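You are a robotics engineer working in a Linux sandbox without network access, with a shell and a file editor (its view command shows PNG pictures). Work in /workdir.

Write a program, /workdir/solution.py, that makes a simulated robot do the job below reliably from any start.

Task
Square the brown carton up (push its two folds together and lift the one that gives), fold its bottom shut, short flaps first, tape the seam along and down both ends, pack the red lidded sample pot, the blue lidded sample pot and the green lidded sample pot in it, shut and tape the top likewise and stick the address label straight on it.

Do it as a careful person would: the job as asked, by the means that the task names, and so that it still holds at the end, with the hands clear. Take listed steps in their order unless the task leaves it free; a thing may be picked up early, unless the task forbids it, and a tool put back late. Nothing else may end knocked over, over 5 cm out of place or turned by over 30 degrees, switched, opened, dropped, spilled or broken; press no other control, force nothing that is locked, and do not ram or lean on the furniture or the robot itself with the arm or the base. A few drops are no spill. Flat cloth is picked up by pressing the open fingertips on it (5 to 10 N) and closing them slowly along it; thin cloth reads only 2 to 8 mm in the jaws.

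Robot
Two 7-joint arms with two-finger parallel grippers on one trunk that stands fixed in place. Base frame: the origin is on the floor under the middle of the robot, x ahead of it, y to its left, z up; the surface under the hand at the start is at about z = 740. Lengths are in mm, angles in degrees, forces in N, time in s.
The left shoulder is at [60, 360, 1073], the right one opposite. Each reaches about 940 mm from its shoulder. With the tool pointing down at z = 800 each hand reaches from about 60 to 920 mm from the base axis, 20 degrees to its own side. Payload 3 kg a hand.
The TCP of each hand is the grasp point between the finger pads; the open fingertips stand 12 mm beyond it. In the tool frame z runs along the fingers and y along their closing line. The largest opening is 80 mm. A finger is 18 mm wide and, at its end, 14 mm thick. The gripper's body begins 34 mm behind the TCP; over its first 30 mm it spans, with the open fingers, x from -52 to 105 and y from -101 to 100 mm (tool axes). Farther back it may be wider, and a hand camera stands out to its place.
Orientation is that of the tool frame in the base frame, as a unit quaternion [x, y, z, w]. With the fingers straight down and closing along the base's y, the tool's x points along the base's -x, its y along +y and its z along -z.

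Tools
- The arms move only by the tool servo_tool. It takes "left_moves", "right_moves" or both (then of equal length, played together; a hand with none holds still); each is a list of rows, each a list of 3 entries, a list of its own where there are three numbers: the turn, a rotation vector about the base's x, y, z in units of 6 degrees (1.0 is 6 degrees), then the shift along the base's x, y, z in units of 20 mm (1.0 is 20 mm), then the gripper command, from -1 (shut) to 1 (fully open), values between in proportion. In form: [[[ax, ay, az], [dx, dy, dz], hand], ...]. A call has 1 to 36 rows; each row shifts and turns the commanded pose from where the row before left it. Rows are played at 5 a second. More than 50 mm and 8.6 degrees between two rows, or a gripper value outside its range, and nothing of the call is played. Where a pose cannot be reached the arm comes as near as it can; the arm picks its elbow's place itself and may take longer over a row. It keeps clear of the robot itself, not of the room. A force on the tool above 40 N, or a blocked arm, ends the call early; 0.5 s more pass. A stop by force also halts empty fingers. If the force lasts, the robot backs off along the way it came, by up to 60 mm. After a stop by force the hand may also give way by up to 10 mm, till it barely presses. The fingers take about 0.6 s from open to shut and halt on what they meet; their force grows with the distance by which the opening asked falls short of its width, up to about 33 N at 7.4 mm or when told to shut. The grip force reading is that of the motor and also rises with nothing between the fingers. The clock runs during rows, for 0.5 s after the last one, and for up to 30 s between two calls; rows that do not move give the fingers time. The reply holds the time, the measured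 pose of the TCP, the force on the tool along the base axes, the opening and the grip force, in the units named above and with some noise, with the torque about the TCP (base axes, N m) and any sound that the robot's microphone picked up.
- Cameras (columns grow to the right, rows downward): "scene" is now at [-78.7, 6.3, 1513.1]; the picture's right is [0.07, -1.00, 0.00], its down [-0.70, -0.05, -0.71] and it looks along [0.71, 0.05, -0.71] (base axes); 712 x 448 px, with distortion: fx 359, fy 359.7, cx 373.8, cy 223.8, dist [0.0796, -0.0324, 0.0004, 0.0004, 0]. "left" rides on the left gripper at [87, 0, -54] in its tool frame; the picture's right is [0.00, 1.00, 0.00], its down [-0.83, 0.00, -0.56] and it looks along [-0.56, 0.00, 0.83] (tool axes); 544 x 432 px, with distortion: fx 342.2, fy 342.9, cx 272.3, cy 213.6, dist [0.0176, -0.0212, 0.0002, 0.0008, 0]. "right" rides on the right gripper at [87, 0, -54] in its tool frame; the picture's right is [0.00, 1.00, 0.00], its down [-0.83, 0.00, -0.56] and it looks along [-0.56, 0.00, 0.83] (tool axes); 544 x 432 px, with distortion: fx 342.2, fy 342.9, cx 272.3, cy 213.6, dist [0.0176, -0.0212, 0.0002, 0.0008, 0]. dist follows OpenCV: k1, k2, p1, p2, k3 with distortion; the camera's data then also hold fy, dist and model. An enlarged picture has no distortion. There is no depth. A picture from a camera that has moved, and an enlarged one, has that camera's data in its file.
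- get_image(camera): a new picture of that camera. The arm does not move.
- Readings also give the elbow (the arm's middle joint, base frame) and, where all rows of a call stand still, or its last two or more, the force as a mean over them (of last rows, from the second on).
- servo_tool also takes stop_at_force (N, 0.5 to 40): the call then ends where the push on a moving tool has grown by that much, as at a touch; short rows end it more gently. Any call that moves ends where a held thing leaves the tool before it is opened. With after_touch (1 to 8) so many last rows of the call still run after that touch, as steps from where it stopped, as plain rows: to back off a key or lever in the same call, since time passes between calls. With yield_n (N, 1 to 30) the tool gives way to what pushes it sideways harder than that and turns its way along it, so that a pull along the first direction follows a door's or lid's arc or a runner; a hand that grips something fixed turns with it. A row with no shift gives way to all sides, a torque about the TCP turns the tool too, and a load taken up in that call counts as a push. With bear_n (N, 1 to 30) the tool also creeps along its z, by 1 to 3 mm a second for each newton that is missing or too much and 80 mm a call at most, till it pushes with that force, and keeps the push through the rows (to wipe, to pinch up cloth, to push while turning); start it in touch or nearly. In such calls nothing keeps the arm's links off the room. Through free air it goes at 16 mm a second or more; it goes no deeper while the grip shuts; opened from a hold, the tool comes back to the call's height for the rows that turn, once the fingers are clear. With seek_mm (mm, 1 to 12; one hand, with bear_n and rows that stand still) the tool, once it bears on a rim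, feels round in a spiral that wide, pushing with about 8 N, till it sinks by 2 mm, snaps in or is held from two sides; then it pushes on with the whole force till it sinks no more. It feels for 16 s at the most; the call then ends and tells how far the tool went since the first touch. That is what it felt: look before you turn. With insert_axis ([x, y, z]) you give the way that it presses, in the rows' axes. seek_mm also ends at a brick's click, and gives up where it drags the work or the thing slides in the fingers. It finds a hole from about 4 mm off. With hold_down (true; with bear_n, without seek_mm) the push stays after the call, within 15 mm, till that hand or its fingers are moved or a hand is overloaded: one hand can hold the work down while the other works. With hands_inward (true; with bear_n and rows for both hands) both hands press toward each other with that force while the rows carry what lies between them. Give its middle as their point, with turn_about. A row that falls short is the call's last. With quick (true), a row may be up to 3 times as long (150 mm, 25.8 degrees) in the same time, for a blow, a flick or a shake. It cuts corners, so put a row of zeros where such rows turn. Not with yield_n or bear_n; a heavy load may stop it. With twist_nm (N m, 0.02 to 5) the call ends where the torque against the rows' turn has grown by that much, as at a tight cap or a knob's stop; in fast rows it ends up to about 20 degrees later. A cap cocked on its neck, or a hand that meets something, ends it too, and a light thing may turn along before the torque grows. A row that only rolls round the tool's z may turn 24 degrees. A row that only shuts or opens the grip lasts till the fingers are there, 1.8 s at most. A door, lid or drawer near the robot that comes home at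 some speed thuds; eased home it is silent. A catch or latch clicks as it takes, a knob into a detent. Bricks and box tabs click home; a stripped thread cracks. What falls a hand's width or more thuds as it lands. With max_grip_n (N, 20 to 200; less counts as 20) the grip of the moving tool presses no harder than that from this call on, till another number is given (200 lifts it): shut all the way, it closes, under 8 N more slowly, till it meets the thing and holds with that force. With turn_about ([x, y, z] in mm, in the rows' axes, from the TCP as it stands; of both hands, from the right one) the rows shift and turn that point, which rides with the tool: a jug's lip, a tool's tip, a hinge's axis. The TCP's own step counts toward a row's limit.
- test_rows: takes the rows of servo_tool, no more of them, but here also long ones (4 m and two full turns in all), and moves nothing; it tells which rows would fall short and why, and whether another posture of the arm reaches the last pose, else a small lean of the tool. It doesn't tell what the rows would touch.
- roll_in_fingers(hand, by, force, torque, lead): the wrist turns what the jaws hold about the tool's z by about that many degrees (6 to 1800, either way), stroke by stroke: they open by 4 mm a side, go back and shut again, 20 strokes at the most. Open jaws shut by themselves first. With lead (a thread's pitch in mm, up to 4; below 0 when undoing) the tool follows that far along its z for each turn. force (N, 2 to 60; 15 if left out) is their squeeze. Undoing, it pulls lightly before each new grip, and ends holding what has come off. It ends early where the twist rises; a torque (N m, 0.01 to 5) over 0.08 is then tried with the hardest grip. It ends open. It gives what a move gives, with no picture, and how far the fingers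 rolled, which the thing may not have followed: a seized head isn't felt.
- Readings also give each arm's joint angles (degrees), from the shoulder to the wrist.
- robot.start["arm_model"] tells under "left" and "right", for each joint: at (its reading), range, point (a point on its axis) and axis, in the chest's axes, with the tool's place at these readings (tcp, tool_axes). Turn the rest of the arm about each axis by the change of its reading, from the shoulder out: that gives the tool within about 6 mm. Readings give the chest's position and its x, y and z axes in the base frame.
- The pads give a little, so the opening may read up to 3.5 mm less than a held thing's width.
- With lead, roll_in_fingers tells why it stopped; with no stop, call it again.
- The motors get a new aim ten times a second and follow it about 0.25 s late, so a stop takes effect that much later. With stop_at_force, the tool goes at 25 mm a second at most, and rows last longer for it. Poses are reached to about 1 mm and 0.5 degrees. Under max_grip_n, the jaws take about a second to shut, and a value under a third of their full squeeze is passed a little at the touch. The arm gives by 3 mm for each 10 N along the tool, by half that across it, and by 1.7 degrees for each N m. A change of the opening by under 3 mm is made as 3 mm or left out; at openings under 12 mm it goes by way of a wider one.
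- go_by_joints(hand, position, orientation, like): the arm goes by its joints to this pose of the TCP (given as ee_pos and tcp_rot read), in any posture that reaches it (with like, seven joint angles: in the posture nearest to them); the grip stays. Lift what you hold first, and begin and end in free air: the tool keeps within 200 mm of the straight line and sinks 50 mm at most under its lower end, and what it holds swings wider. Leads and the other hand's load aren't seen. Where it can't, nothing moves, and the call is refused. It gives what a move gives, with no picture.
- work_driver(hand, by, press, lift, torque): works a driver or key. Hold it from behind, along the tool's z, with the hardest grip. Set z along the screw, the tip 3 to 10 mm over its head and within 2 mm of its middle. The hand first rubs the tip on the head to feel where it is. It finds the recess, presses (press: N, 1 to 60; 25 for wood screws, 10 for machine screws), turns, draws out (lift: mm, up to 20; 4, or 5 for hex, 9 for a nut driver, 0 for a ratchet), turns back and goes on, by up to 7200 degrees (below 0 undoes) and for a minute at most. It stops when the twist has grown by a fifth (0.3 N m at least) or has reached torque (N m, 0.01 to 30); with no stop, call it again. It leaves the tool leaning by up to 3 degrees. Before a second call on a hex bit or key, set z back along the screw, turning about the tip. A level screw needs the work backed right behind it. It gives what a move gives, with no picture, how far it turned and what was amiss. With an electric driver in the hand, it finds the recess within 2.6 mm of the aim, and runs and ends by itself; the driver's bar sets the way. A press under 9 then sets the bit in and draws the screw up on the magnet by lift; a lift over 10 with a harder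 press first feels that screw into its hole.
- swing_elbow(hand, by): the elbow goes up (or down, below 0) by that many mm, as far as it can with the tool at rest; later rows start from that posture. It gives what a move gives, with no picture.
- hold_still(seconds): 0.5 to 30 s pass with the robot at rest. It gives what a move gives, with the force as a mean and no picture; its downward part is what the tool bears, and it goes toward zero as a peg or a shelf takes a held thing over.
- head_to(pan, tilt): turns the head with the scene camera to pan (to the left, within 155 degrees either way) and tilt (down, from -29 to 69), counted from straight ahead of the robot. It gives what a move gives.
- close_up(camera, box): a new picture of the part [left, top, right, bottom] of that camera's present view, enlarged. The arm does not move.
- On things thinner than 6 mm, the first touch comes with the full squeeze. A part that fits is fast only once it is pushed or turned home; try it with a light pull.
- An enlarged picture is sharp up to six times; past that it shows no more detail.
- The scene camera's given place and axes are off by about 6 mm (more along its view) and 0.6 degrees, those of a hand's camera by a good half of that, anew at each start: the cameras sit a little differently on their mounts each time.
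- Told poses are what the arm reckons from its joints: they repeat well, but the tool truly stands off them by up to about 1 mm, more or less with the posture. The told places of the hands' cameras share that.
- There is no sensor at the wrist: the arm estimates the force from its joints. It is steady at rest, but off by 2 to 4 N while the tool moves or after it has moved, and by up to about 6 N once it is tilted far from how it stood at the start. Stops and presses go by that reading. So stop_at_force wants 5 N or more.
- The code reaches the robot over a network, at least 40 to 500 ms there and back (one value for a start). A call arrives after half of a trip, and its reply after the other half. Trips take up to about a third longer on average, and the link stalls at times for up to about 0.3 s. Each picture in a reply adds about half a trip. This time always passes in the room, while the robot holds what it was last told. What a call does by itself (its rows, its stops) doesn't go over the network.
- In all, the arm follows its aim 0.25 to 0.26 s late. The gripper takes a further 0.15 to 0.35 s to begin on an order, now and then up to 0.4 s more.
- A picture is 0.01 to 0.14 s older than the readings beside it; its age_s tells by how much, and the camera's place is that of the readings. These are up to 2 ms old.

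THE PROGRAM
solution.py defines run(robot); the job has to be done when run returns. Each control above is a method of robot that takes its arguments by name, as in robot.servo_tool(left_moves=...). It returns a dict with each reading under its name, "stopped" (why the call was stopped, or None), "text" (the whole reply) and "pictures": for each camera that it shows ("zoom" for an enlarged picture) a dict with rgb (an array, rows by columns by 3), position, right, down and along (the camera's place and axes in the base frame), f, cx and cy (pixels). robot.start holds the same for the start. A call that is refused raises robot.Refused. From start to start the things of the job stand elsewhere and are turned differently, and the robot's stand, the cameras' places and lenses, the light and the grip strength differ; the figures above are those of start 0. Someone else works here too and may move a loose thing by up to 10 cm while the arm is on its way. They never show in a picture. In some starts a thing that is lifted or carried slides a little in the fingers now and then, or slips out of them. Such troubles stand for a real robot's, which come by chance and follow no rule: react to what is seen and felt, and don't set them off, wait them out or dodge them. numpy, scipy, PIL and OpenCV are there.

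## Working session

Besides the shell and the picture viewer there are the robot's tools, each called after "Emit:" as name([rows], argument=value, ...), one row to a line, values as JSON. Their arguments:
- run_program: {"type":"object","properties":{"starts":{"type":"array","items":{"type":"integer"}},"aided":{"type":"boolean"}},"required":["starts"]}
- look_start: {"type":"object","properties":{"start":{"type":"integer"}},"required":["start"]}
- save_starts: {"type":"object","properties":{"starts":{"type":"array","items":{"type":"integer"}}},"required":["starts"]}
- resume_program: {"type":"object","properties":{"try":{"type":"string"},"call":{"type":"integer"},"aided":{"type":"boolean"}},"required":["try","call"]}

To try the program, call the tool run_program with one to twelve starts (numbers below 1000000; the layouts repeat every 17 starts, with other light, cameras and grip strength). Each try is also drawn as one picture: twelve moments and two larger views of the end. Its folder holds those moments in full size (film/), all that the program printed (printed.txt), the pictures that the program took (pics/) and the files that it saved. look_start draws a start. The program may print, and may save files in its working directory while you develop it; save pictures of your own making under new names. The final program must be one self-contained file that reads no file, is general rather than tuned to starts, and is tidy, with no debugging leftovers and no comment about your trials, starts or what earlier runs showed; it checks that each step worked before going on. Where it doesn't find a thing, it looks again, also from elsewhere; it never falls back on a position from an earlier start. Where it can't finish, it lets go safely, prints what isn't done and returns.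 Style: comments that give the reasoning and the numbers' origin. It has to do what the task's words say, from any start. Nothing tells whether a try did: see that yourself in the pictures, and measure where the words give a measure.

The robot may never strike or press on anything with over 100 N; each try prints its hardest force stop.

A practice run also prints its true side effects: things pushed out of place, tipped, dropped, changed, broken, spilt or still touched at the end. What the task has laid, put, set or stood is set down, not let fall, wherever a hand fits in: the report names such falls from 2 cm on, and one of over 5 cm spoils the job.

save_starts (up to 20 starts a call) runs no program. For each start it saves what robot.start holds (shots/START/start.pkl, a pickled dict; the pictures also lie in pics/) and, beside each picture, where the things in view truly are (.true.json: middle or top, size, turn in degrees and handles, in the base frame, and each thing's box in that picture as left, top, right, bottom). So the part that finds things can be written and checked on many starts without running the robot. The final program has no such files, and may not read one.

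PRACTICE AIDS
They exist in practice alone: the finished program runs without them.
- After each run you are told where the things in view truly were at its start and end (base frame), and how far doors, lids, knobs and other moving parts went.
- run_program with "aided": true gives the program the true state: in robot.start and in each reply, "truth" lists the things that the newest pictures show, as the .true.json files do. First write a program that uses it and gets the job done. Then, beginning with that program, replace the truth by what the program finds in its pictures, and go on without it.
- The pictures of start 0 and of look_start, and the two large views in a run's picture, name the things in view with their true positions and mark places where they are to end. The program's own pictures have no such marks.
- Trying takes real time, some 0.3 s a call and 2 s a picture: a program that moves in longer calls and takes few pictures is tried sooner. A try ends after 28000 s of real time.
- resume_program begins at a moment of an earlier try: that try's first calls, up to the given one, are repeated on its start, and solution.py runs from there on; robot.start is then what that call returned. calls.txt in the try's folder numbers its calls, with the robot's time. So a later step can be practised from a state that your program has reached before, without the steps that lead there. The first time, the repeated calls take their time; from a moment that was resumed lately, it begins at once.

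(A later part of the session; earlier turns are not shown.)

```bash
cd /workdir; cat src/b_eyes.py
```

```text
# ------------------------------------------------------------------------------------------ shapes
# The sizes of the things are those that fit their pictures; only their places change from job to job.

# A box or, if round, a cylinder about its third axis. The axes are half extents, as columns.
Solid = namedtuple('Solid', 'centre axes colour round', defaults=(None, False))


def block(frame, centre, size, colour=None, round=False):
    return Solid(frame.point(*centre), frame.R * vec(*size) / 2, colour, round)


def rod(start, end, radius):
    along = (end - start) / 2
    across = unit(np.cross(along, vec(1, 1, 0.1)))
    return Solid(start + along, np.column_stack([across * radius, np.cross(unit(along), across) * radius, along]),
                 round=True)


@dataclass
class Thing:
    """Something that stands on the table. Its freedoms are the fields that pictures have to tell, and it
    counts as seen if it reaches the least fitness in one of them (see fitness(): about 1 at best)."""
    x: float
    y: float
    yaw: float = 0.0

    freedoms = ('x', 'y', 'yaw')
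    least = 0.7

    def frame(self, z=TABLE):
        return Frame((self.x, self.y, z), self.yaw)

    def apart(self, other):
        """How far it lies from the other, counting a degree as a millimetre."""
        return np.linalg.norm([self.x - other.x, self.y - other.y, self.yaw - other.yaw])


class Board(Thing):
    """The blue board under the pots and the tape gun."""

    name = 'board'

    def solids(self):
        return [block(self.frame(), (0, 0, 4), (320, 230, 8), 'blue')]

    def bears(self, thing):
        x, y, _ = self.frame().local(thing.frame().origin)
        return abs(x) < 160 and abs(y) < 115


@dataclass
class Label(Thing):
    """The address label, heading from its bar code to its first line."""
    z: float = FEEDER_TOP

    name = 'label'

    def solids(self):
        return [block(self.frame(self.z), (0, 0, 0), (LABEL_LENGTH, LABEL_WIDTH, 0.2), 'white')]


@dataclass
class Tape(Thing):
    """A strip of tape, as far as it lies on the seam."""
    z: float = TABLE

    name = 'tape'
    freedoms = ('y', 'yaw')
    least = 0.53        # brown on brown, so only its edges count: one of them alone reaches about 0.35

    def solids(self):
        return [block(self.frame(self.z), (0, 0, 0), (LENGTH + 2 * CARD, TAPE_WIDTH, 0.2))]


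class Feeder(Thing):
    """The label's feeder on its board, placed by the label that juts out of it."""

    name = 'label feeder'

    def label(self):
        return Label(self.x, self.y, self.yaw)

    def solids(self):
        frame = self.frame(BOARD_TOP)
        return self.label().solids() + [block(frame, (37, 0, 37), (108, 117, 74)),
                                        block(frame, (16.5, 0, -4), (179, 150, 8), 'blue')]


@dataclass
class Gun(Thing):
    """The tape gun lying on its side, heading from its handle to its head: handle, roll and hub."""
    foot: float = BOARD_TOP

    name = 'tape gun'
    least = 0.57        # from near by, part of it is outside the picture

    def solids(self):
        frame = self.frame(self.foot + HANDLE_HEIGHT)
        return [block(frame, (5.5, 0, 0), (129, 21, 31), 'red'),
                block(frame, (130, 27, 1), (108, 108, 50), round=True),
                block(frame, (130, 27, 26), (75.6, 75.6, 0.2), 'red', round=True)]


@dataclass
class Pot(Thing):
    colour: str = ''
    foot: float = BOARD_TOP

    freedoms = ('x', 'y')
    least = 0.82        # more than its edges alone can reach, so the colour has to be right too

    @property
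    def name(self):
        return self.colour + ' pot'

    def solids(self):
        frame = self.frame(self.foot + POT_HEIGHT)
        return [block(frame, (0, 0, -5.5), (47.2, 47.2, 11.5), self.colour, round=True),
                block(frame, (0, 0, -27), (41.2, 41.2, 32), round=True)]


FLAPS = ('far', 'near', 'left', 'right')
FLAT, SHUT = 2.0, 90.0


@dataclass
class Carton(Thing):
    """Placed by the middle of the face that it rests on and the heading of its length (on end: of its axis)."""
    rests_on: str = 'side'   # 'side' (a long wall), 'flaps' (bottom up), 'end' (a short wall) or 'bottom'
    shear: float = 90.0      # angle between its long and short walls
    far: float = 0.0         # the four upper flaps, named for yaw 0: 0 stands straight, below 0 leans out
    near: float = 0.0
    left: float = 0.0
    right: float = 0.0

    name = 'carton'
    least = 0.5         # many of its edges are brown on brown

    def middle(self):
        if self.rests_on == 'side':
            return self.frame().point(WIDTH * cosd(self.shear) / 2, 0, WIDTH * sind(self.shear) / 2)
        return self.frame(CREASE_Z.get(self.rests_on, TABLE + 160) - 20).origin

    @property
    def freedoms(self):
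        shear = ('shear',) if self.shear != FLAT else ()
        flaps = FLAPS if self.rests_on in CREASE_Z else ()
        return ('x', 'y', 'yaw') + shear + tuple(name for name in flaps if getattr(self, name) != SHUT)

    def solids(self):
        """Three panels for each wall in turn (right, far, left, near): the wall, its upper and its lower flap."""
        across = WIDTH * vec(cosd(self.shear), sind(self.shear), 0)
        corners = np.array([-X * LENGTH / 2, X * LENGTH / 2, X * LENGTH / 2 + across, -X * LENGTH / 2 + across])
        if self.rests_on == 'side':
            axes, height = np.column_stack([X, Z, -Y]), CARD
        elif self.rests_on == 'end':
            corners, axes, height = corners - across / 2, rot(Y, 90), LENGTH / 2 + CARD
        else:
            corners, axes, height = corners - across / 2, np.eye(3), CREASE_Z[self.rests_on] - LONG_CREASE - TABLE
        lower = SHUT if self.rests_on == 'bottom' else 0
        panels = []
        for index, upper in enumerate((self.right, self.far, self.left, self.near)):
            along = (corners[(index + 1) % 4] - corners[index]) / 2
            out = np.cross(unit(along), Z)
            middle = corners[index] + along + out * CARD / 2
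            crease, spare = ((LONG_CREASE, 1), (SHORT_CREASE, -1))[index % 2]
            panels.append((middle, along, out, Z * crease))
            for end, angle in ((1, upper), (-1, lower)):
                reach = (end * Z * cosd(angle) - out * sind(angle)) * (FLAP + 1) / 2
                panels.append((middle + end * crease * Z + reach, along + unit(along) * spare,
                               unit(np.cross(reach, along)), reach))
        frame = self.frame(TABLE + height)
        R = frame.R @ axes
        return [Solid(frame.origin + R @ middle, R @ np.column_stack([along, normal * CARD / 2, up]), 'brown')
                for middle, along, normal, up in panels]


@dataclass
class Held(Thing):
    """A thing that was taken at the pose grip and is now carried at the pose hand. Between flat pads it
    can only slide along the tool's x and z (here x and y) and turn about their closing line (yaw)."""
    thing: Thing = None
    grip: Pose = None
    hand: Pose = None

    def solids(self):
        R = self.hand.R @ rot(Y, self.yaw) @ self.grip.R.T
        origin = self.place_of(np.zeros(3))
        return [solid._replace(centre=origin + R @ (solid.centre - self.grip.p), axes=R @ solid.axes)
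                for solid in self.thing.solids()]

    def place_of(self, point):
        """Where a point of the thing is now, given in the tool's axes as it was taken."""
        return self.hand.p + self.hand.R @ (vec(self.x, 0, self.y) + rot(Y, self.yaw) @ point)

    def correct(self, pose):
        """The pose that brings the thing where the given one would have, had it not slid."""
        R = pose.R @ rot(Y, -self.yaw)
        return Pose(pose.p - R @ vec(self.x, 0, self.y), R, pose.gap)


def arm_solids(arms, hand):
    """The arm, as far as it blocks a view: fingers, gripper, camera, wrist, forearm and upper arm."""
    p, R, elbow = arms.place(hand), arms.attitude(hand), vec(*arms.read[hand + '_elbow'])
    boxes = [((0, side * (arms.gap(hand) / 2 + 12), -11), (13, 14, 25)) for side in (-1, 1)]
    boxes += [((0, 0, -68), (34, 106, 36)), ((26, 0, -64), (82, 24, 22))]
    wrist = p - 210 * R[:, 2]
    return ([Solid(p + R @ vec(*centre), R * vec(*half)) for centre, half in boxes]
            + [rod(p - 100 * R[:, 2], p - 290 * R[:, 2], 58), rod(wrist, elbow, 100),
               rod(elbow, vec(60, 360 * SIDE[hand], 1073), 90)])


def hidden(points, eye, solids):
    """Which of the points a solid hides from the eye. Solids are shrunk by 0.3 mm to spare their own edges."""
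    found = np.zeros(len(points), bool)
    for solid in solids:
        sizes = np.linalg.norm(solid.axes, axis=0)
        inverse = np.linalg.inv(solid.axes * np.maximum(sizes - 0.3, 0.01) / sizes).T
        start, ray = (points - solid.centre) @ inverse, (eye - points) @ inverse + 1e-9
        enter, leave = np.sort([(-1 - start) / ray, (1 - start) / ray], axis=0)
        if solid.round:
            a, b, c = ((p[:, :2] * q[:, :2]).sum(1) for p, q in ((ray, ray), (start, ray), (start, start)))
            root = np.sqrt(np.maximum(b * b - a * (c - 1), 0))
            enter[:, 0], leave[:, 0] = (-b - root) / a, (-b + root) / a
        found |= np.maximum(enter.max(1), 0) < np.minimum(leave.min(1), 1)
    return found


class Marks:
    """Points on a shape's edges (with their directions) or faces, which follow the shape as it changes."""

    def __init__(self, solids, spacing, faces=False):
        marks = []
        for index, solid in enumerate(solids):
            counts = np.round(2 * np.linalg.norm(solid.axes, axis=0) / spacing).astype(int)
            for at, way in (self._on_faces if faces else self._on_edges)(solid, counts):
                marks.append((index, at, way))
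        self.index, self.at, self.way = (np.array(column) for column in zip(*marks))

    @staticmethod
    def _spread(count):
        return (np.arange(count) + 0.5) / count * 2 - 1 if count else ()

    def _on_edges(self, solid, counts):
        if solid.round:
            for angle, z in product(180 * self._spread(3 * counts[0]), (-1, 1)):
                yield (cosd(angle), sind(angle), z), (-sind(angle), cosd(angle), 0)
            return
        for axis in range(3):
            for a, b, c in product(self._spread(counts[axis]), (-1, 1), (-1, 1)):
                yield np.roll((a, b, c), axis), np.eye(3)[axis]

    def _on_faces(self, solid, counts):
        for axis in (2,) if solid.round else range(3):
            for a, b, c in product((-1, 1), *(self._spread(counts[(axis + k) % 3]) for k in (1, 2))):
                if not solid.round or np.hypot(b, c) < 0.95:
                    yield np.roll((a, b, c), axis), X

    def on(self, solids):
        centres, axes = (np.array([solid[k] for solid in solids])[self.index] for k in (0, 1))
        ways = np.einsum('nij,nj->ni', axes, self.way)
        return centres + np.einsum('nij,nj->ni', axes, self.at), ways / np.linalg.norm(ways, axis=1)[:, None]


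# ---------------------------------------------------------------------------------------- pictures

# Hue, its allowed spread and least chroma in CIE Lab; wide, since light and colour cast vary and lids glare.
COLOURS = {'brown': (90, 30, 11), 'blue': (268, 40, 5), 'red': (35, 35, 7), 'green': (145, 32, 7)}
CAMERAS = ('left', 'right', 'scene')
UNMOVED = 8.0       # two sightings of a thing at rest differ by less: the stated errors of two hand cameras


class View:
    """A picture without lens distortion, its edges and colours, the camera that took it and the solids
    that stood in its way."""

    BINS = 8

    def __init__(self, camera, picture, mount, blocks):
        self.camera, self.mount, self.blocks = camera, mount, blocks
        self.eye = np.array(picture['position'], float)
        self.axes = np.array([picture[name] for name in ('right', 'down', 'along')], float)
        self.focal = vec(picture['f'], picture.get('fy') or picture['f'])
        self.centre = vec(picture['cx'], picture['cy'])
        rgb = np.ascontiguousarray(picture['rgb'], np.uint8)
        if picture.get('dist') is not None:
            lens = np.array([[self.focal[0], 0, self.centre[0]], [0, self.focal[1], self.centre[1]], [0, 0, 1]])
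            rgb = cv2.undistort(rgb, lens, np.array(picture['dist'], float))
        self.size = vec(*rgb.shape[1::-1])
        if camera in SIDE:      # a hand's own fingertips show from 0.28 focal lengths below the centre
            self.size[1] = self.centre[1] + 0.28 * self.focal[1]
        self.lab = cv2.GaussianBlur(cv2.cvtColor(rgb.astype(np.float32) / 255, cv2.COLOR_RGB2Lab), (0, 0), 0.8)
        dx, dy = (cv2.Sobel(self.lab, cv2.CV_32F, *order, scale=1 / 8) for order in ((1, 0), (0, 1)))
        # Products of the colour gradients: they give the contrast across any direction.
        self.slopes = cv2.GaussianBlur(np.dstack([(dx * dx).sum(2), (dx * dy).sum(2), (dy * dy).sum(2)]), (0, 0), 0.6)
        # Most of a picture is plain, so a low quantile of the contrast measures its grain.
        self.grain = max(np.sqrt(np.percentile(self.slopes[..., 0] + self.slopes[..., 2], 25)), 0.3)
        self._distances, self._maps = None, {}

    def local(self, points):
        """Points in the camera's axes, corrected for how it sits on its mount."""
        seen = (points - self.eye) @ self.axes.T - self.mount[:3]
        return seen - np.cross(np.radians(self.mount[3:]), seen)

    def pixels(self, seen):
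        return self.centre + self.focal * seen[..., :2] / np.maximum(seen[..., 2:], 1)

    def project(self, points):
        return self.pixels(self.local(points))

    def scale(self, point):
        """Pixels a millimetre at that point."""
        return self.focal[0] / np.linalg.norm(point - self.eye)

    def normals(self, points, ways):
        along = self.project(points + ways) - self.project(points)
        return along[:, ::-1] * (1, -1) / (np.linalg.norm(along, axis=1)[:, None] + 1e-9)

    def layers(self, points, ways):
        """Which layer of the edge map holds edges that run those ways."""
        u, v = self.normals(points, ways).T
        return np.round(np.arctan2(v, u) / np.pi * self.BINS).astype(int) % self.BINS

    def inside(self, pixels):
        u, v = pixels[..., 0], pixels[..., 1]
        return (u > 5) & (v > 5) & (u < self.size[0] - 6) & (v < self.size[1] - 6)

    def shows(self, points, solids):
        shown = self.inside(self.project(points))
        shown[shown] = ~hidden(points[shown], self.eye, solids + self.blocks)
        return shown

    def edge_map(self, blur):
        """For each direction, how much nearer a pixel is to such an edge than its surroundings are."""
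        if self._distances is None:
            xx, xy, yy = cv2.split(self.slopes)
            angle, contrast = np.arctan2(2 * xy, xx - yy) / 2, np.sqrt(xx + yy) / self.grain * 20
            dx, dy = (np.int16(contrast * part) for part in (np.cos(angle), np.sin(angle)))
            edges = cv2.Canny(dx, dy, 40, 70, L2gradient=True) > 0
            self._distances = [
                cv2.distanceTransform(np.uint8(~edges | (abs(nearest(np.degrees(angle), way, 180) - way) > 20)),
                                      cv2.DIST_L2, 3) for way in np.arange(self.BINS) * 180 / self.BINS]
        blur = int(np.clip(round(blur), 1, 16))
        if blur not in self._maps:
            near = [np.exp(-0.5 * (np.minimum(distance, 5 * blur) / blur) ** 2) for distance in self._distances]
            self._maps[blur] = np.array([m - 0.7 * cv2.blur(m, (8 * blur + 9,) * 2) for m in near], np.float16)
        return self._maps[blur]

    def colour_map(self, colour):
        """From 0 to 1, how much each pixel has that colour."""
        if colour not in self._maps:
            light, a, b = cv2.split(self.lab)
            chroma = np.hypot(a, b)
            if colour == 'white':
                match = np.clip((light - 50) / 15, 0, 1) * np.clip((16 - chroma) / 6, 0, 1)
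            else:
                hue, spread, least = COLOURS[colour]
                off = abs(nearest(np.degrees(np.arctan2(b, a)), hue, 360) - hue)
                match = np.clip((spread - off) / 10, 0, 1) * np.clip((chroma - least) / 6, 0, 1)
            self._maps[colour] = match
        return self._maps[colour]

    def in_hue(self, points, colour):
        """How many of the points show in the very hue of that colour: shaded card comes within 20 degrees of red."""
        u, v = (self.project(points).T + 0.5).astype(int)
        (hue, spread, _), (_, a, b) = COLOURS[colour], self.lab[v, u].T
        off = abs(nearest(np.degrees(np.arctan2(b, a)), hue, 360) - hue)
        return ((off < spread - 20) & (np.hypot(a, b) > 14)).sum()

    def edges_near(self, pixels, normals, blur):
        """How far along its normal each pixel is from an edge that runs its way, and how sure that is."""
        reach = int(2.5 * blur + 2)
        shifts = np.arange(-reach, reach + 1)
        at = np.float32(pixels[:, None] + shifts[:, None] * normals[:, None])
        xx, xy, yy = np.moveaxis(cv2.remap(self.slopes, at[..., 0], at[..., 1], cv2.INTER_LINEAR), 2, 0)
        u, v = normals[:, :1], normals[:, 1:]
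        across = np.maximum(u * u * xx + 2 * u * v * xy + v * v * yy, 0)
        contrast = np.sqrt(across) / self.grain
        before, here, after = contrast[:, :-2], contrast[:, 1:-1], contrast[:, 2:]
        peak = (here > before) & (here >= after)
        offsets = shifts[1:-1] + peak * (after - before) / (2 * np.maximum(2 * here - before - after, 1e-6))
        aligned = (across / (xx + yy + 1e-9))[:, 1:-1] ** 6
        weights = peak * aligned * here ** 2 / (here ** 2 + 9) * np.exp(-0.5 * (offsets / blur) ** 2)
        total = weights.sum(1)
        return (weights * offsets).sum(1) / (total + 1e-9), np.minimum(total, 1)


def fitness(solids, views, blur_mm, fixed=(), shifts=np.zeros((1, 3)), turns=(0,), pivot=np.zeros(3)):
    """How well the solids match the views in edges and colour, for each turn about the pivot (rows) and
    each shift (columns). The fixed solids only hide them."""
    size = max(np.linalg.norm(solid.axes) for solid in solids)
    edges, faces = Marks(solids, size / 6), Marks(solids, size / 4, faces=True)
    colours = np.array([solid.colour or '' for solid in solids])[faces.index]
    score = np.zeros((len(turns), len(shifts)))
    for view in views:
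        moved = np.float32(view.local(pivot + shifts) - view.local(pivot))[:, None]
        for marks in (edges, faces):
            points, ways = marks.on(solids)
            shown = ~hidden(points, view.eye, solids + list(fixed))
            if marks is faces:
                shown &= colours != ''
            if not shown.any():
                continue
            if marks is faces:
                names, layer = np.unique(colours[shown], return_inverse=True)
                maps = np.array([view.colour_map(name) for name in names]) * 0.4
            else:
                maps = view.edge_map(blur_mm * view.scale(solids[0].centre))
            for row, turn in enumerate(turns):
                R = rot(Z, turn)
                turned = (points[shown] - pivot) @ R.T + pivot
                if marks is edges:
                    layer = view.layers(turned, ways[shown] @ R.T)
                pixels = view.pixels(np.float32(view.local(turned)) + moved)
                inside = view.inside(pixels)
                u, v = np.moveaxis((pixels * inside[..., None] + 0.5).astype(np.int32), 2, 0)
                score[row] += (maps[layer, v, u] * inside).mean(1, dtype=np.float32)
    return score / len(views)


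def search(guess, views, reach, turn=0.0, fixed=()):
    """The best match within reach (along x and y) and turn of the guess: a coarse grid first, then a
    fine one round each of its three best places. Returns the thing and its fitness."""
    def tried(thing, reach, turn, step):
        xs, ys = (np.arange(-int(r / step), int(r / step) + 1) * step for r in np.broadcast_to(reach, 2))
        shifts = np.array(list(product(xs, ys, [0])))
        turns = steps(-turn, turn, step / 2) if turn and 'yaw' in thing.freedoms else [0.0]
        score = fitness(thing.solids(), views, 0.8 * step, fixed, shifts, turns, thing.frame().origin)
        while True:
            row, column = np.unravel_index(score.argmax(), score.shape)
            dx, dy, _ = shifts[column]
            yield replace(thing, x=thing.x + dx, y=thing.y + dy, yaw=thing.yaw + turns[row]), score.max()
            score[:, np.linalg.norm(shifts - shifts[column], axis=1) < 2.5 * step] = -1

    step = 6.0 if isinstance(guess, Pot) else 12.0
    coarse = tried(guess, reach, turn, step)
    return max((next(tried(next(coarse)[0], step, min(turn, step / 2), step / 4)) for _ in range(3)),
               key=lambda found: found[1])


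def flap_angle(carton, name, views):
    """The angle at which that flap makes the whole carton match best. Each 8 mm of edge in a picture counts
    once, for or against: else a shut flap, whose edges all lie on others, would match even where it is not."""
    marks, stretch = Marks(carton.solids(), 4), 8

    def match(angle):
        solids = replace(carton, **{name: angle}).solids()
        points, ways = marks.on(solids)
        # An edge of the tape can pass for the flap's rim, so the expected angle has a start of about that length.
        length = 260 * np.exp(-((angle - getattr(carton, name)) / 20) ** 2)
        for view in views:
            shown, scale = view.shows(points, solids), view.scale(carton.middle())
            pixels, layer = view.project(points[shown]), view.layers(points[shown], ways[shown])
            u, v = (pixels.T + 0.5).astype(int)
            _, cell, sharing = np.unique(np.column_stack([pixels // (stretch * scale), layer]), axis=0,
                                         return_inverse=True, return_counts=True)
            # The map reads about 0.8 on an edge and 0 off it.
            length += stretch * ((view.edge_map(3 * scale)[layer, v, u] - 0.4) / sharing[cell.ravel()]).sum()
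        return length

    return max(np.arange(-90, SHUT + 1, 6), key=match)


class Eyes:
    """Finds things by fitting their edges to pictures, and learns on the way how the cameras sit."""

    def __init__(self, arms):
        self.arms, self.scene = arms, None
        self.mounts = np.zeros((len(CAMERAS), 6))
        # The stated errors of the cameras' places and axes, as an information matrix.
        errors = np.array([[3, 3, 4, .3, .3, .3]] * 2 + [[5, 5, 9, .5, .5, .5]])
        self.known = np.diag(errors.ravel() ** -2.0)

    def view(self, camera, picture):
        blocks = [solid for hand in SIDE if hand != camera for solid in arm_solids(self.arms, hand)]
        return View(camera, picture, self.mounts[CAMERAS.index(camera)], blocks)

    def take(self, hands, target=None, size=230):
        """New views from those hands and, given a target, the scene camera's close-up of size mm round it."""
        robot = self.arms.robot
        views = [self.view(hand, robot.get_image(camera=hand)['pictures'][hand]) for hand in hands]
        if target is not None:
            scene = self.scene = self.scene or self.view('scene', robot.get_image(camera='scene')['pictures']['scene'])
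            centre, half = scene.project(target), size * scene.focal / scene.local(target)[2] * (1, 0.75)
            box = np.clip([centre - half, centre + half], 0, scene.size).astype(int).ravel().tolist()
            views.append(self.view('scene', robot.close_up(camera='scene', box=box)['pictures']['zoom']))
        return views

    def align(self, things, view):
        """Turns a camera on its mount till the things lie in its view roughly where they are known to be. The
        scene camera's stated errors come to 20 mm on the table; from so far, refine() can catch wrong edges."""
        solids, pivot = [solid for thing in things for solid in thing.solids()], things[0].frame().origin
        shifts = np.array(list(product(steps(-60, 60, 4), steps(-60, 60, 4), [0])))
        shift = shifts[fitness(solids, [view], 6, shifts=shifts, pivot=pivot).argmax()]
        turn = np.cross(unit(view.local(pivot + shift)), unit(view.local(pivot)))
        self.mounts[CAMERAS.index(view.camera), 3:] += np.degrees(turn)

    def find(self, guesses, views, reach=36, turn=12, fixed=()):
        """The guess that matches best, fitted to the views, or None if even that one is not there."""
        thing, _ = max((search(guess, views, reach, turn, fixed) for guess in guesses), key=lambda found: found[1])
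        (thing,), (share,) = self.refine([thing], views, fixed)
        best = max(fitness(thing.solids(), [view], 3, fixed)[0, 0] for view in views)
        return thing if share > 0.25 and best > thing.least else None

    def still_there(self, thing, views, fixed=()):
        """Whether the thing is where it was, from views that may show only a part of it."""
        (seen,), (share,) = self.refine([thing], views, fixed)
        return share > 0.3 and seen.apart(thing) < UNMOVED

    def in_hand(self, held, views, xs, ys):
        """How a carried thing sits in the fingers, given the slides it may have made, or None if it is gone."""
        slides = product(xs, ys, range(-24, 25, 6))
        guesses = sorted((replace(held, x=x, y=y, yaw=yaw) for x, y, yaw in slides),
                         key=lambda guess: fitness(guess.solids(), views, 5)[0, 0])
        fits = [self.refine([guess], views, blurs=(8, 6, 5, 4, 3, 2, 2, 1.5, 1)) for guess in guesses[-5:]]
        likely = {share: held for (held,), (share,) in fits if share > 0.3 and held.x < max(xs) + 3}
        return likely[max(likely)] if likely else None

    def refine(self, things, views, fixed=(), blurs=(5, 4, 3, 3, 2, 2, 1.5, 1, 1), learn=False):
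        """Pulls the things' edges onto the nearest edges in the views (Gauss-Newton, with the search
        narrowing). Returns the things and the share of each one's edges that were found."""
        things = list(things)
        free = [(index, name) for index, thing in enumerate(things) for name in thing.freedoms]
        size = len(free) + self.mounts.size
        mounts = self.mounts.copy()
        marks = [Marks(thing.solids(), 9 if isinstance(thing, Carton) else 4) for thing in things]
        for blur in blurs:
            shapes = [thing.solids() for thing in things]
            normal, pull = np.zeros((size, size)), np.zeros(size)
            found, sought = np.zeros(len(things)), np.zeros(len(things))
            for index, thing in enumerate(things):
                points, ways = marks[index].on(shapes[index])
                nudged = {column: marks[index].on(replace(thing, **{name: getattr(thing, name) + 0.1}).solids())[0]
                          for column, (owner, name) in enumerate(free) if owner == index}
                for view in views:
                    shown = view.shows(points, sum(shapes, list(fixed)))
                    if shown.sum() < 5:
                        continue
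                    seen, normals = view.local(points[shown]), view.normals(points[shown], ways[shown])
                    pixels, scale = view.pixels(seen), max(1.0, view.focal[0] / 700)
                    offsets, weights = view.edges_near(pixels, normals, blur * scale)
                    changed = {column: view.local(others[shown]) for column, others in nudged.items()}
                    changes = [*np.eye(3), *(np.cross(np.radians(axis), seen) for axis in np.eye(3))]
                    for column, change in enumerate(changes, len(free) + 6 * CAMERAS.index(view.camera)):
                        changed[column] = seen - 0.1 * change
                    slopes = np.zeros((len(pixels), size))
                    for column, others in changed.items():
                        slopes[:, column] = ((view.pixels(others) - pixels) * normals).sum(1) / 0.1
                    found[index] += weights.sum()
                    sought[index] += len(weights)
                    # Neighbouring marks err alike, so a view counts as no more than 25 readings good to a pixel.
                    weights = weights * min(0.3, 25 / len(weights)) / scale ** 2
                    normal += slopes.T @ (slopes * weights[:, None])
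                    pull += slopes.T @ (offsets * weights)
            normal += np.diag([0.02] * len(free) + [0] * self.mounts.size)
            normal[len(free):, len(free):] += self.known
            pull[len(free):] -= self.known @ (self.mounts - mounts).ravel()
            step = np.linalg.solve(normal, pull)
            for (index, name), change in zip(free, step):
                things[index] = replace(things[index], **{name: getattr(things[index], name) + change})
            self.mounts += step[len(free):].reshape(self.mounts.shape)
        if learn:
            self.known = np.linalg.inv(np.linalg.inv(normal)[len(free):, len(free):])
        else:
            self.mounts[:] = mounts
        return things, found / np.maximum(sought, 30)
```

```bash
cd /workdir; sed -n 1,470p src/c_job.py
```

```text
# --------------------------------------------------------------------------------------------- job

PARK = {'left': Pose(vec(560, 380, 1080), DOWN, 80.0), 'right': Pose(vec(560, -330, 1080), DOWN, 80.0)}

# Postures (joint angles): at rest with the elbow up, and the left arm with its elbow out to the side.
AT_REST = (0, -8, 0, 127, 0, 62, 0)
ELBOW_OUT = (-70, 65, 68, 130, -115, 35, -10)

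# Where the work is done, ahead of the robot: near enough for the gun to reach round the far end, and so
# near the table's edge that the hands stay clear of the leaflet behind and can get low at the near end.
SQUARING_X, STATION_X, FINAL_X = 575.0, 605.0, 660.0

# Places (x, y) in the carton, then heading and tilt of the pot as it is set down and the lean of the
# fingers on it: chosen so that the wide gripper clears the walls, the open flaps and the earlier pots.
POT_SLOTS = {'red': (42, -38, -17.5, -22, 20), 'blue': (47, 22, 33.5, -21, 14), 'green': (-48, 0, -28, 17, 19)}
CARTON_FLOOR = TABLE + 7.5

# The gun is held this far ahead of the middle of its handle: as near to its weight as the roll lets the fingers.
GUN_GRIP = 62.0
ROLLER = vec(234.8 - GUN_GRIP, -33.1, 2.5)        # from there, in the gun's axes
TAPE_ASIDE = TAPE_WIDTH / 4                       # at most: half of what the tape should lap over each flap

# The leaflet shows the label beside the middle of the top; this far aside, it ends 5 mm inside the edge.
LABEL_ASIDE = 30.0

ALL_SHUT = dict.fromkeys(FLAPS, SHUT)


def view_pose(target, heading, tilt, distance):
    """The pose whose camera looks at the target along a heading, tilt degrees off the vertical. The part
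    of the picture that the fingers leave free is centred 27 degrees off the tool's axis."""
    R = rot(Z, heading) @ rot(Y, 27 - tilt) @ DOWN
    return Pose(target - R @ (CAMERA_AT + distance * vec(-sind(27), 0, cosd(27))), R, 80.0)


class Job:
    """Every step starts from what was last seen and ends with a check, so a failed one can be done again."""

    def __init__(self, robot):
        self.arms = Arms(robot)
        self.eyes = Eyes(self.arms)
        self.carton = self.expected = self.board = self.feeder = None
        self.loose = {}             # the gun and the pots that are not packed yet, by name
        self.homes = {}             # where those lay that have been taken and not put back
        self.gun = None             # how the tape gun sits in the right hand
        self.strip_laid = False     # a whole strip lies on the seam and waits to be checked
        self.station = None         # where the squared carton is worked on
        self.release = None         # how to put down what the hands carry just now

    def plan(self):
        return [('find the things', self.survey),
                ('square the carton', self.square),
                ('stand the carton bottom up', self.stand_up),
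                ('fold the short bottom flaps', self.fold_bottom_ends),
                ('turn the seam toward the robot', self.turn_lengthwise),
                ('shut and tape the bottom', self.seal),
                ('put the tape gun by', self.tidy_gun),
                ('turn the carton over', self.turn_over),
                ('open the top flaps', self.splay),
                ('pack the pots', self.pack),
                ('fold the short top flaps', self.fold_top_ends),
                ('shut and tape the top', self.seal),
                ('lay the label on', self.lay_label),
                ('press the label down', self.press_label),
                ('push the carton back from the edge', self.push_back),
                ('leave the tape gun in its place', self.tidy_gun)]

    def attempt(self, step, tries=3):
        for left in reversed(range(tries)):
            try:
                return step()
            except (Failed, self.arms.robot.Refused) as trouble:
                self.let_go()
                require(left, trouble)
                print(f'Trying again: {trouble}.')
                if self.station:
                    self.look(self.expected, flaps=FLAPS * 2)       # twice, as each flap hides parts of the others

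    def let_go(self):
        """Puts down what is carried and takes both hands clear. A stop on the way does not hinder the rest."""
        release, self.release = self.release, None
        for action in filter(None, (release, self.park)):
            for _ in range(2):
                with suppress(Failed, self.arms.robot.Refused):
                    action()
                    break

    # ---- getting about and looking

    def park(self, *hands):
        """Takes hands up and out to their own sides, and only there turns them back."""
        arms, hands = self.arms, hands or tuple(SIDE)
        paths = {}
        for hand in hands:
            p = arms.aim[hand].p
            up = vec(min(p[0], 720), p[1] + 30 * SIDE[hand], max(p[2], 1050))
            out = vec(PARK[hand].p[0], (up[1] + PARK[hand].p[1]) / 2, max(up[2], 1080))
            paths[hand] = [Pose(up), Pose(out), PARK[hand]]
        try:
            arms.move(**paths)
        except OutOfReach:      # the hands are up by now, but a wrist has wound itself up
            for hand in hands:
                arms.go_by_joints(hand, PARK[hand], AT_REST)
        for hand in hands:
            arms.unwind(hand, 30)

    def look(self, expected, hands=tuple(SIDE), flaps=()):
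        """Finds the carton, either as expected or still as it was, and the named flaps at any angle."""
        eyes, target, views = self.eyes, expected.middle(), []
        self.expected = expected
        for heading, tilt in ((55, 40), (105, 38), (75, 50)):
            self.arms.move(**{hand: view_pose(target, -heading * SIDE[hand], tilt, 410) for hand in hands})
            views += eyes.take(hands, None if views else target)
            if len(views) < 3:      # one hand has to look from two sides to tell a shift from a shear
                continue
            guesses = [expected, self.carton]
            if expected.rests_on == 'side':     # the folds may have sprung back to any angle
                guesses += [replace(expected, shear=shear) for shear in (8.0, 16.0, 25.0, 45.0, 57.0, 70.0)]
            carton = eyes.find(guesses, views) or eyes.find(guesses, views, 144, 48)
            if carton:
                for name in reversed(flaps) if carton.rests_on in CREASE_Z else ():     # the long ones hide the short
                    carton = replace(carton, **{name: flap_angle(carton, name, views)})
                (self.carton,), _ = eyes.refine([carton], views, learn=len(hands) == 2)
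                for hand in hands if len(hands) == 2 else ():
                    self.arms.unwind(hand, 40)
                return self.carton
        raise Failed('the carton is not to be seen')

    def others(self, thing):
        return [solid for other in (self.carton, *self.loose.values()) if other.name != thing.name
                for solid in other.solids()]

    def seek(self, thing, hand):
        """Finds a thing that is not where it was: it may have been moved by 100 mm, or have dropped."""
        target = thing.frame(BOARD_TOP + 30).origin
        self.park(hand)
        for heading, tilt, reach, turn in ((0, 15, 168, 48), (60, 25, 168, 48), (-40, 25, 168, 48), (0, 25, 288, 180)):
            self.arms.move(**{hand: view_pose(target, -heading * SIDE[hand], tilt, 400)})
            views = self.eyes.take([hand], target, reach + 132)
            seen = self.eyes.find([thing], views, reach, turn, self.others(thing))
            if seen:
                foot = BOARD_TOP if self.board.bears(seen) else TABLE
                return seen if isinstance(seen, Feeder) else replace(seen, foot=foot)
        raise Failed(f'the {thing.name} is not to be seen')

    def approach(self, hand, thing, poses, posture=None):
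        """Takes the hand along poses(thing) and looks from each, since someone may move the thing while
        the arm is on its way. It is measured from all but the last, which is too near to show it whole.
        If a posture is given, the arm takes it up in the free air over the last pose."""
        false_alarm = False
        for _ in range(4):
            *far, _ = poses(thing)
            for stage in range(len(far)):
                self.arms.move(**{hand: poses(thing)[stage]})
                seen = self.eyes.find([thing], self.eyes.take([hand]), fixed=self.others(thing))
                if not seen:
                    break
                thing = seen
            else:
                last = poses(thing)[-1]
                if posture:
                    self.arms.go_by_joints(hand, shifted(last, 140 * Z), posture)
                self.arms.move(**{hand: last}, step=25)
                if false_alarm or self.eyes.still_there(thing, self.eyes.take([hand]), self.others(thing)):
                    return thing
            thing = self.seek(thing, hand)
            false_alarm = seen and seen.apart(thing) < UNMOVED      # the last view was too poor to go by
        raise Failed(f'the {thing.name} does not stay in its place')

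    def pick(self, name, grip_of, width, heights):
        """Lifts the gun or a pot through those heights with the right hand, again if it slips out. Returns
        the grip's pose at the place where it lay at first, since it belongs there."""
        arms = self.arms
        for _ in range(4):
            thing = self.loose[name] = self.approach(
                'right', self.loose[name], lambda thing: [shifted(grip_of(thing), up * Z) for up in (130, 38)])
            grip, home = grip_of(thing), self.homes.setdefault(name, thing)
            stopped = (arms.move(right=grip, step=5, stop_at_force=15, may_stop=True)
                       or arms.move(right=Pose(gap=0), may_stop=True))
            if not stopped and abs(arms.gap('right') - width) < 3:
                arms.move(right=[Pose(grip.p + up * Z) for up in heights], step=20, may_stop=True)
                if abs(arms.gap('right') - width) < 3:
                    self.loose[name] = home
                    return grip_of(home)
            print(f'Trying again: the {name} is not in the hand.')
            arms.move(right=Pose(gap=grip.gap))
            arms.move(right=Pose(grip.p + heights[-1] * Z))
        raise Failed(f'the {name} cannot be picked up')

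    def put_back(self, name, grip, lift):
        """Sets what the right hand carries down where it was taken, by touch."""
        arms, held = self.arms, grip._replace(gap=None)
        self.release = None
        if arms.gap('right') > 10:      # else it has slipped out on the way
            arms.move(right=[shifted(held, lift * Z), shifted(held, 30 * Z)])
            arms.move(right=shifted(held, -5 * Z), step=4, stop_at_force=6, may_stop=True)
            arms.move(right=Pose(gap=grip.gap))
            self.homes.pop(name, None)
            arms.move(right=shifted(grip, 150 * Z), step=20)

    def top_frame(self):
        """Level with the upper long creases, x ahead and y to the left along the carton's sides."""
        carton = self.carton
        return Frame((carton.x, carton.y, CREASE_Z[carton.rests_on]), nearest(carton.yaw, 0, 90))

    def survey(self):
        """Finds everything on the table. Fitting the large things to views from many sides also tells how
        the cameras sit on their mounts, which the small things and all later looks depend on."""
        arms, eyes = self.arms, self.eyes
        table, reach = vec(700, 0, TABLE + 20), (204, 564)

        def everywhere(guess, views):
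            seen = eyes.find([guess], views, reach, 54)
            require(seen, f'the {guess.name} is not to be seen')
            return seen

        arms.call('head_to', pan=0, tilt=45)
        self.park()
        if self.carton:     # a second try: from elsewhere
            arms.move(**{hand: view_pose(table + side * 280 * Y, -30 * side, 25, 420) for hand, side in SIDE.items()})
        self.carton = Carton(*table[:2], -90, 'side', FLAT)
        overview = eyes.take(SIDE, table, 480)
        guesses = self.carton, Board(*table[:2]), Feeder(*table[:2])
        large = [search(guess, overview, reach, 54)[0] for guess in guesses]
        large, _ = eyes.refine(large, overview, blurs=(8, 8, 6, 6, 4, 4, 3, 3))
        middle, (*views, scene) = large[0].middle(), overview
        middle[:2] = np.clip(middle[:2], (550, -150), (780, 200))
        for heading, tilt, distance, aside in ((0, 27, 330, 150), (50, 40, 420, 0), (95, 35, 380, 0)):
            arms.move(**{hand: view_pose(middle + side * aside * Y, -heading * side, tilt, distance)
                         for hand, side in SIDE.items()})
            views += eyes.take(SIDE)
        # The hands' cameras are nearer and sit truer, so they place the things before the scene camera joins in.
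        # Till the mounts are known the views disagree, so each thing starts from the one that shows it best.
        large = [max((search(thing, [view], 48, 6) for view in views), key=lambda found: found[1])[0]
                 for thing in large]
        blurs = (8, 6, 5, 4, 3, 3, 2, 2, 1.5, 1.5, 1, 1, 1)
        large, shares = eyes.refine(large, views, blurs=blurs)
        for thing, share in zip(large, shares):
            require(share > 0.25, f'the {thing.name} is not to be seen')
        eyes.align(large, scene)
        views += [scene] + eyes.take((), middle)
        (self.carton, self.board, self.feeder), _ = eyes.refine(large, views, blurs=blurs, learn=True)
        for guess in (Gun(*table[:2]), *(Pot(*table[:2], colour=colour) for colour in POT_SLOTS)):
            self.loose[guess.name] = everywhere(guess, overview)
        # The station leaves the open flaps room beside the board. If that puts it far to the left, the
        # carton is turned toward the right shoulder, so that the gun still reaches its far end.
        y = self.board_edge() + 190
        self.station = Thing(STATION_X, y, -np.clip((y + 30) / 10, 0, 12))
        self.expected = self.carton

    def board_edge(self):
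        """The y of the board's left edge, beside the place of work."""
        board = self.board
        return board.y + 115 / cosd(board.yaw) + (SQUARING_X - board.x) * np.tan(np.radians(board.yaw))

    # ---- squaring

    def square(self):
        if self.carton.shear < 25:
            self.slide_flat()
            self.push_folds()
            require(self.carton.shear > 25, 'the carton stayed flat')
        if self.carton.shear < 70:
            self.overfold()
            require(self.carton.shear > 70, 'the carton sprang back')

    def slide_flat(self):
        """Drags the flat carton straight, with just a finger's room between its right fold and the board."""
        arms, start = self.arms, self.carton
        goal = replace(start, x=SQUARING_X, y=self.board_edge() + 29 + FLAT_RIGHT, yaw=-90.0, shear=FLAT)

        def press(side, part, height):
            # The two layers are 7 and 8 mm thick under the hands, so a height of 4 presses with about 8 N.
            x, y, yaw = (getattr(start, name) * (1 - part) + getattr(goal, name) * part for name in ('x', 'y', 'yaw'))
            along = -60 if side > 0 else 200
            return Frame((x, y, TABLE), yaw).tips((along, 0, height + (side < 0)), down(side * X), 0)

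        def bear_down():
            arms.both(press, [(0, 200), (0, 25)])
            arms.both(press, [(0, 4)], step=5)

        bear_down()
        if not self.eyes.still_there(start, self.eyes.take(SIDE, start.middle())):
            # The hands hide most of its edges, so only a clear look settles it.
            arms.both(press, [(0, 40), (0, 250)])
            require(self.look(start).apart(start) < UNMOVED, 'the carton was moved')
            bear_down()
        arms.both(press, [(1, 4)], step=8, turn=2)
        arms.both(press, [(1, 40), (1, 250)])
        require(self.look(goal).apart(goal) < 15, 'the carton did not slide to its place')

    def push_folds(self):
        """Pushes the two folds together and lifts the right one, which gives, along its arc. The left fold
        lies on the table; it follows to the right, which keeps the rising wall's hands off the feeder."""
        arms, frame = self.arms, self.carton.frame()
        near, gap, first, top = -28, 16, max(self.carton.shear, FLAT), 84

        def slide(angle):
            return np.interp(angle, [max(first, 20), 55, top], [0, 36, 50])

        def force(angle):
            # Only friction lifts the fold: it needs a hard push at first and less as the walls gain leverage.
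            return np.interp(angle, [6, 11, 20, 32, 47], [33, 28, 20, 13, 5])

        def squeeze(angle):
            return force(angle) / 2.4 + slack       # the arms give by about 2.4 N a millimetre

        def left(angle, off=0.0, up=0.0):
            lean = np.interp(angle, [45, top], [0, 28])
            # The fingertips stay 3 mm clear of the table as they slide: in touch with it they can jam.
            rise = 2 * FINGER * sind(lean)
            x = FLAT_LEFT + squeeze(angle) + slide(angle) - CARD * sind(angle) + rise / np.tan(np.radians(angle))
            z = np.interp(angle, [11, 25], [2, 3]) + rise
            return frame.tips((x - off, near, z + up), rot(Y, -lean) @ down(-X), gap, x=-FINGER)

        def right(angle, off=0.0, up=0.0):
            x = FLAT_RIGHT - squeeze(angle) + slide(angle) + WIDTH * (cosd(angle) - 1) + CARD * sind(angle)
            # The tips meet the fold just under its crease, 8.4 mm up: pushed lower down, it stays shut.
            z = 5.5 + WIDTH * (sind(angle) - sind(FLAT))
            return frame.tips((x + off, near, z + up), down(-X), gap, x=FINGER)

        def push():
            return (arms.force('right') - arms.force('left')) @ frame.R[:, 0] / 2

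        def sweep(angles, loose=False):
            ways = [(a, (squeeze(a) + 3) * loose) for a in angles]
            arms.move(left=[left(*way) for way in ways], right=[right(*way) for way in ways])

        slack = -force(first) / 2.4 - 6
        arms.move(left=[left(first, 0, 250), left(first, 0, 20)], right=[right(first, 0, 250), right(first, 0, 20)])
        arms.move(left=left(first), right=right(first), step=5)
        self.release = lambda: sweep(steps(arms.reached('right', right, first, top), first, 3), loose=True)
        free, slack = push(), -3.0
        for _ in range(3):
            arms.move(left=left(first), right=right(first), step=3)
            missing = force(first) - (push() - free)
            if missing < 1.5:
                break
            slack += min(missing / 2.4, 4)
        self.expected = replace(self.carton, y=self.carton.y - 20, shear=12.0)
        sweep([a for a in np.r_[steps(FLAT, 11, 0.7), steps(11, 41, 2.5)[1:]] if a > first])
        require(push() - free < 17, 'the carton stayed flat')
        self.expected = replace(self.carton, y=self.carton.y - 46, shear=34.0)
        sweep(steps(41, top, 3)[1:])
        self.release = None
        # The stiff folds spring back to about a third of the way; the right hand lets them down gently.
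        arms.move(right=[right(a, slide(top) - slide(a) + (top - a) * 0.15) for a in steps(top - 4, 34, 4)])
        arms.move(left=left(top, 2, 15), right=right(34, 50, 25), step=10)
        arms.move(left=left(top, 2, 250), right=right(34, 50, 180))
        self.look(self.expected)

    def overfold(self):
        """Folds the carton well past square, so that it springs back to square. The right hand holds its
        raised corner between both fingers and presses it down, so the carton shears instead of tipping."""
        arms, frame, rest = self.arms, self.carton.frame(), self.carton.shear
        firm_at, top = 85, 136
        travel = max(0, self.carton.y - self.board_edge() - 154)      # to the right, for room to fold over

        def slide(angle):
            return np.interp(angle, [rest, max(66, rest + 5)], [0, travel]) - LENGTH / 2

        def backstop(angle, off=0.0, up=0.0):
            # The fingertips stay on one spot, 23 mm up the wall: sliding upward they would lift the carton.
            lean = np.interp(angle, [40, 72], [0, 35])
            z = CARD + 23 * sind(angle) + CARD * cosd(angle)
            x = slide(angle) + 23 * cosd(angle) - CARD * sind(angle) + 1.5
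            x -= off + 1.2 * max(0, angle - 87)
            return frame.tips((x, -28, z + up), rot(Y, -lean) @ down(-X), 16, x=-FINGER)

        def corner(angle, press, off=0.0):
            # One fingertip lies on the upper wall and the other 25 mm down the side wall.
            tilt = np.degrees(np.arcsin((CARD + 25 * sind(angle) + CARD * cosd(angle)) / 80))
            x = LENGTH + WIDTH * cosd(angle) + CARD * sind(angle)
            z = CARD + WIDTH * sind(angle) - CARD * cosd(angle)
            x -= min(25 * cosd(angle), 25 * sind(angle) * np.tan(np.radians(tilt))) + 4
            z -= 25 * sind(angle) + press
            return frame.tips((x + slide(angle) + off, 0, z), rot(Y, tilt) @ down(-Y), 80, y=-40)

        def press(angle):
            return np.interp(angle, [94, 108, 125], [depth, 0.7 * depth, 3])

        def let_back():
            # The folds spring back by about 50 degrees from wherever they were bent to.
            reached = arms.reached('right', lambda angle: corner(angle, 0), rest, top)
            back = max(rest, reached - 46)
            arms.move(right=[corner(a, 0, slide(reached) - slide(a)) for a in steps(reached, back, 3.5)])
            arms.nudge('right', frame.R @ vec(15, 0, 30), step=8)
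            arms.nudge('right', frame.R @ vec(65, 0, 100))

        arms.move(left=backstop(rest, 12, 250), right=corner(rest, -150, 12))
        arms.move(left=backstop(rest, 12, 40), right=corner(rest, -40, 12))
        arms.move(left=backstop(rest, 12), right=corner(rest, -3, 12), step=12)
        self.expected = replace(self.carton, y=self.carton.y - travel + 6, shear=80.0)
        self.release = let_back
        free, depth = arms.force('right')[2], 5.0
        angles = steps(rest, firm_at, 3)
        arms.move(left=[backstop(a) for a in angles],
                  right=[corner(a, np.interp(a, [60, firm_at], [-4, 0])) for a in angles])
        for _ in range(3):      # 22 N on top gives the table enough grip once the left hand has to leave
            arms.move(right=corner(firm_at, depth), step=1.5)
            missing = 22 - (arms.force('right')[2] - free)
            if missing < 2.5:
                break
            depth += min(missing / 2.6, 5)
        angles = steps(firm_at, 100, 1.5)
        arms.move(left=[backstop(a) for a in angles], right=[corner(a, press(a)) for a in angles])
        arms.move(left=[backstop(100, 25, 10), backstop(100, 50, 260)], step=20)
        arms.move(right=[corner(a, press(a)) for a in steps(100, top, 2)])
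        self.release = None
        let_back()
        self.look(self.expected)

    # ---- turning the carton about

    def tumble(self, start, goal, half, offset, pitch, lift, sag=0.0):
        """Clamps the carton between both hands and sets it down a quarter turn forward. Start and goal are
        (x, y, z, yaw) of its middle; the fingertips press half mm from there, at offset (x, z)."""
        arms = self.arms

        def clamp(side, part, out, up=0.0, across=0.0):
            x, y, _, yaw = vec(*start) * (1 - part) + vec(*goal) * part
            z = np.interp(part, [0, .15, .4, .7, 1], [start[2], start[2] + 50, lift, lift, goal[2] + 25])
            pitched = rot(Y, np.interp(part, [.08, .92], [0, 90]))
            at = pitched @ vec(offset[0], 0, offset[1]) + vec(0, side * (half + out) + across, up)
            R = pitched @ rot(Y, pitch) @ leaning(side, 50, -side * Y)
            return Frame((x, y, z), yaw).tips(at, R, 50, x=FINGER)

        def set_down():
            drop = max(arms.aim['left'].p[2] - TABLE - 60, 0)
            arms.move(**{hand: shifted(arms.aim[hand], -drop * Z) for hand in SIDE}, stop_at_force=8, may_stop=True)
            arms.move(**{hand: shifted(arms.aim[hand], side * 25 * Y) for hand, side in SIDE.items()}, step=8)

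        arms.both(clamp, [(0, 70, 170, sag), (0, 35, 60, sag)])
        arms.both(clamp, [(0, 15, 0, sag)], step=20)
        arms.both(clamp, [(0, -4)], step=4)         # about 8 N a side
        self.release = set_down
        arms.both(clamp, [(part, -4) for part in steps(0, 1, 1 / 24)[1:]])
        arms.both(clamp, [(1, -4, -25), (1, 10, -25)], step=5)
        self.release = None
        arms.both(clamp, [(1, 20, 40), (1, 70, 160)])

    def stand_up(self):
        carton, station = self.carton, self.station
        if carton.rests_on == 'side':
            self.expected = Carton(station.x, station.y, 90.0, 'flaps')
            # What is left of the shear has moved the upper walls aside; the clamp pushes them back.
            self.tumble((carton.x, carton.y, TABLE + WIDTH / 2 + CARD, carton.yaw + 90),
                        (station.x, station.y, TABLE + FLAP + LONG_CREASE, 0),
                        LENGTH / 2 + CARD, (0, 20), -45, 905, sag=-90 / np.tan(np.radians(carton.shear)))
            require(self.look(self.expected).rests_on == 'flaps', 'the carton did not stand up')

    def turn_lengthwise(self):
        """Turns the carton on the table by a standing long flap."""
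        arms, station = self.arms, self.station
        start = vec(self.carton.x, self.carton.y, nearest(self.carton.yaw - 90, 45, 180))
        goal = vec(station.x, station.y, station.yaw + 90)

        def hold(part, gap, up=0.0):
            x, y, yaw = start * (1 - part) + goal * part
            return Frame((x, y, CREASE_Z['flaps']), yaw).tips((-HALF_W, 0, 45 + up), down(Y), gap)

        self.expected = replace(self.carton, x=station.x, y=station.y, yaw=station.yaw,
                                shear=self.carton.shear, far=SHUT, near=SHUT, left=0.0, right=0.0)
        self.park('left')
        arms.move(right=[hold(0, 40, 110), hold(0, 40, 40)])
        arms.move(right=hold(0, 40), step=15)
        self.release = lambda: arms.move(right=Pose(gap=40))
        arms.move(right=Pose(gap=0))
        arms.move(right=[hold(part, 0) for part in steps(0, 1, 0.05)])
```

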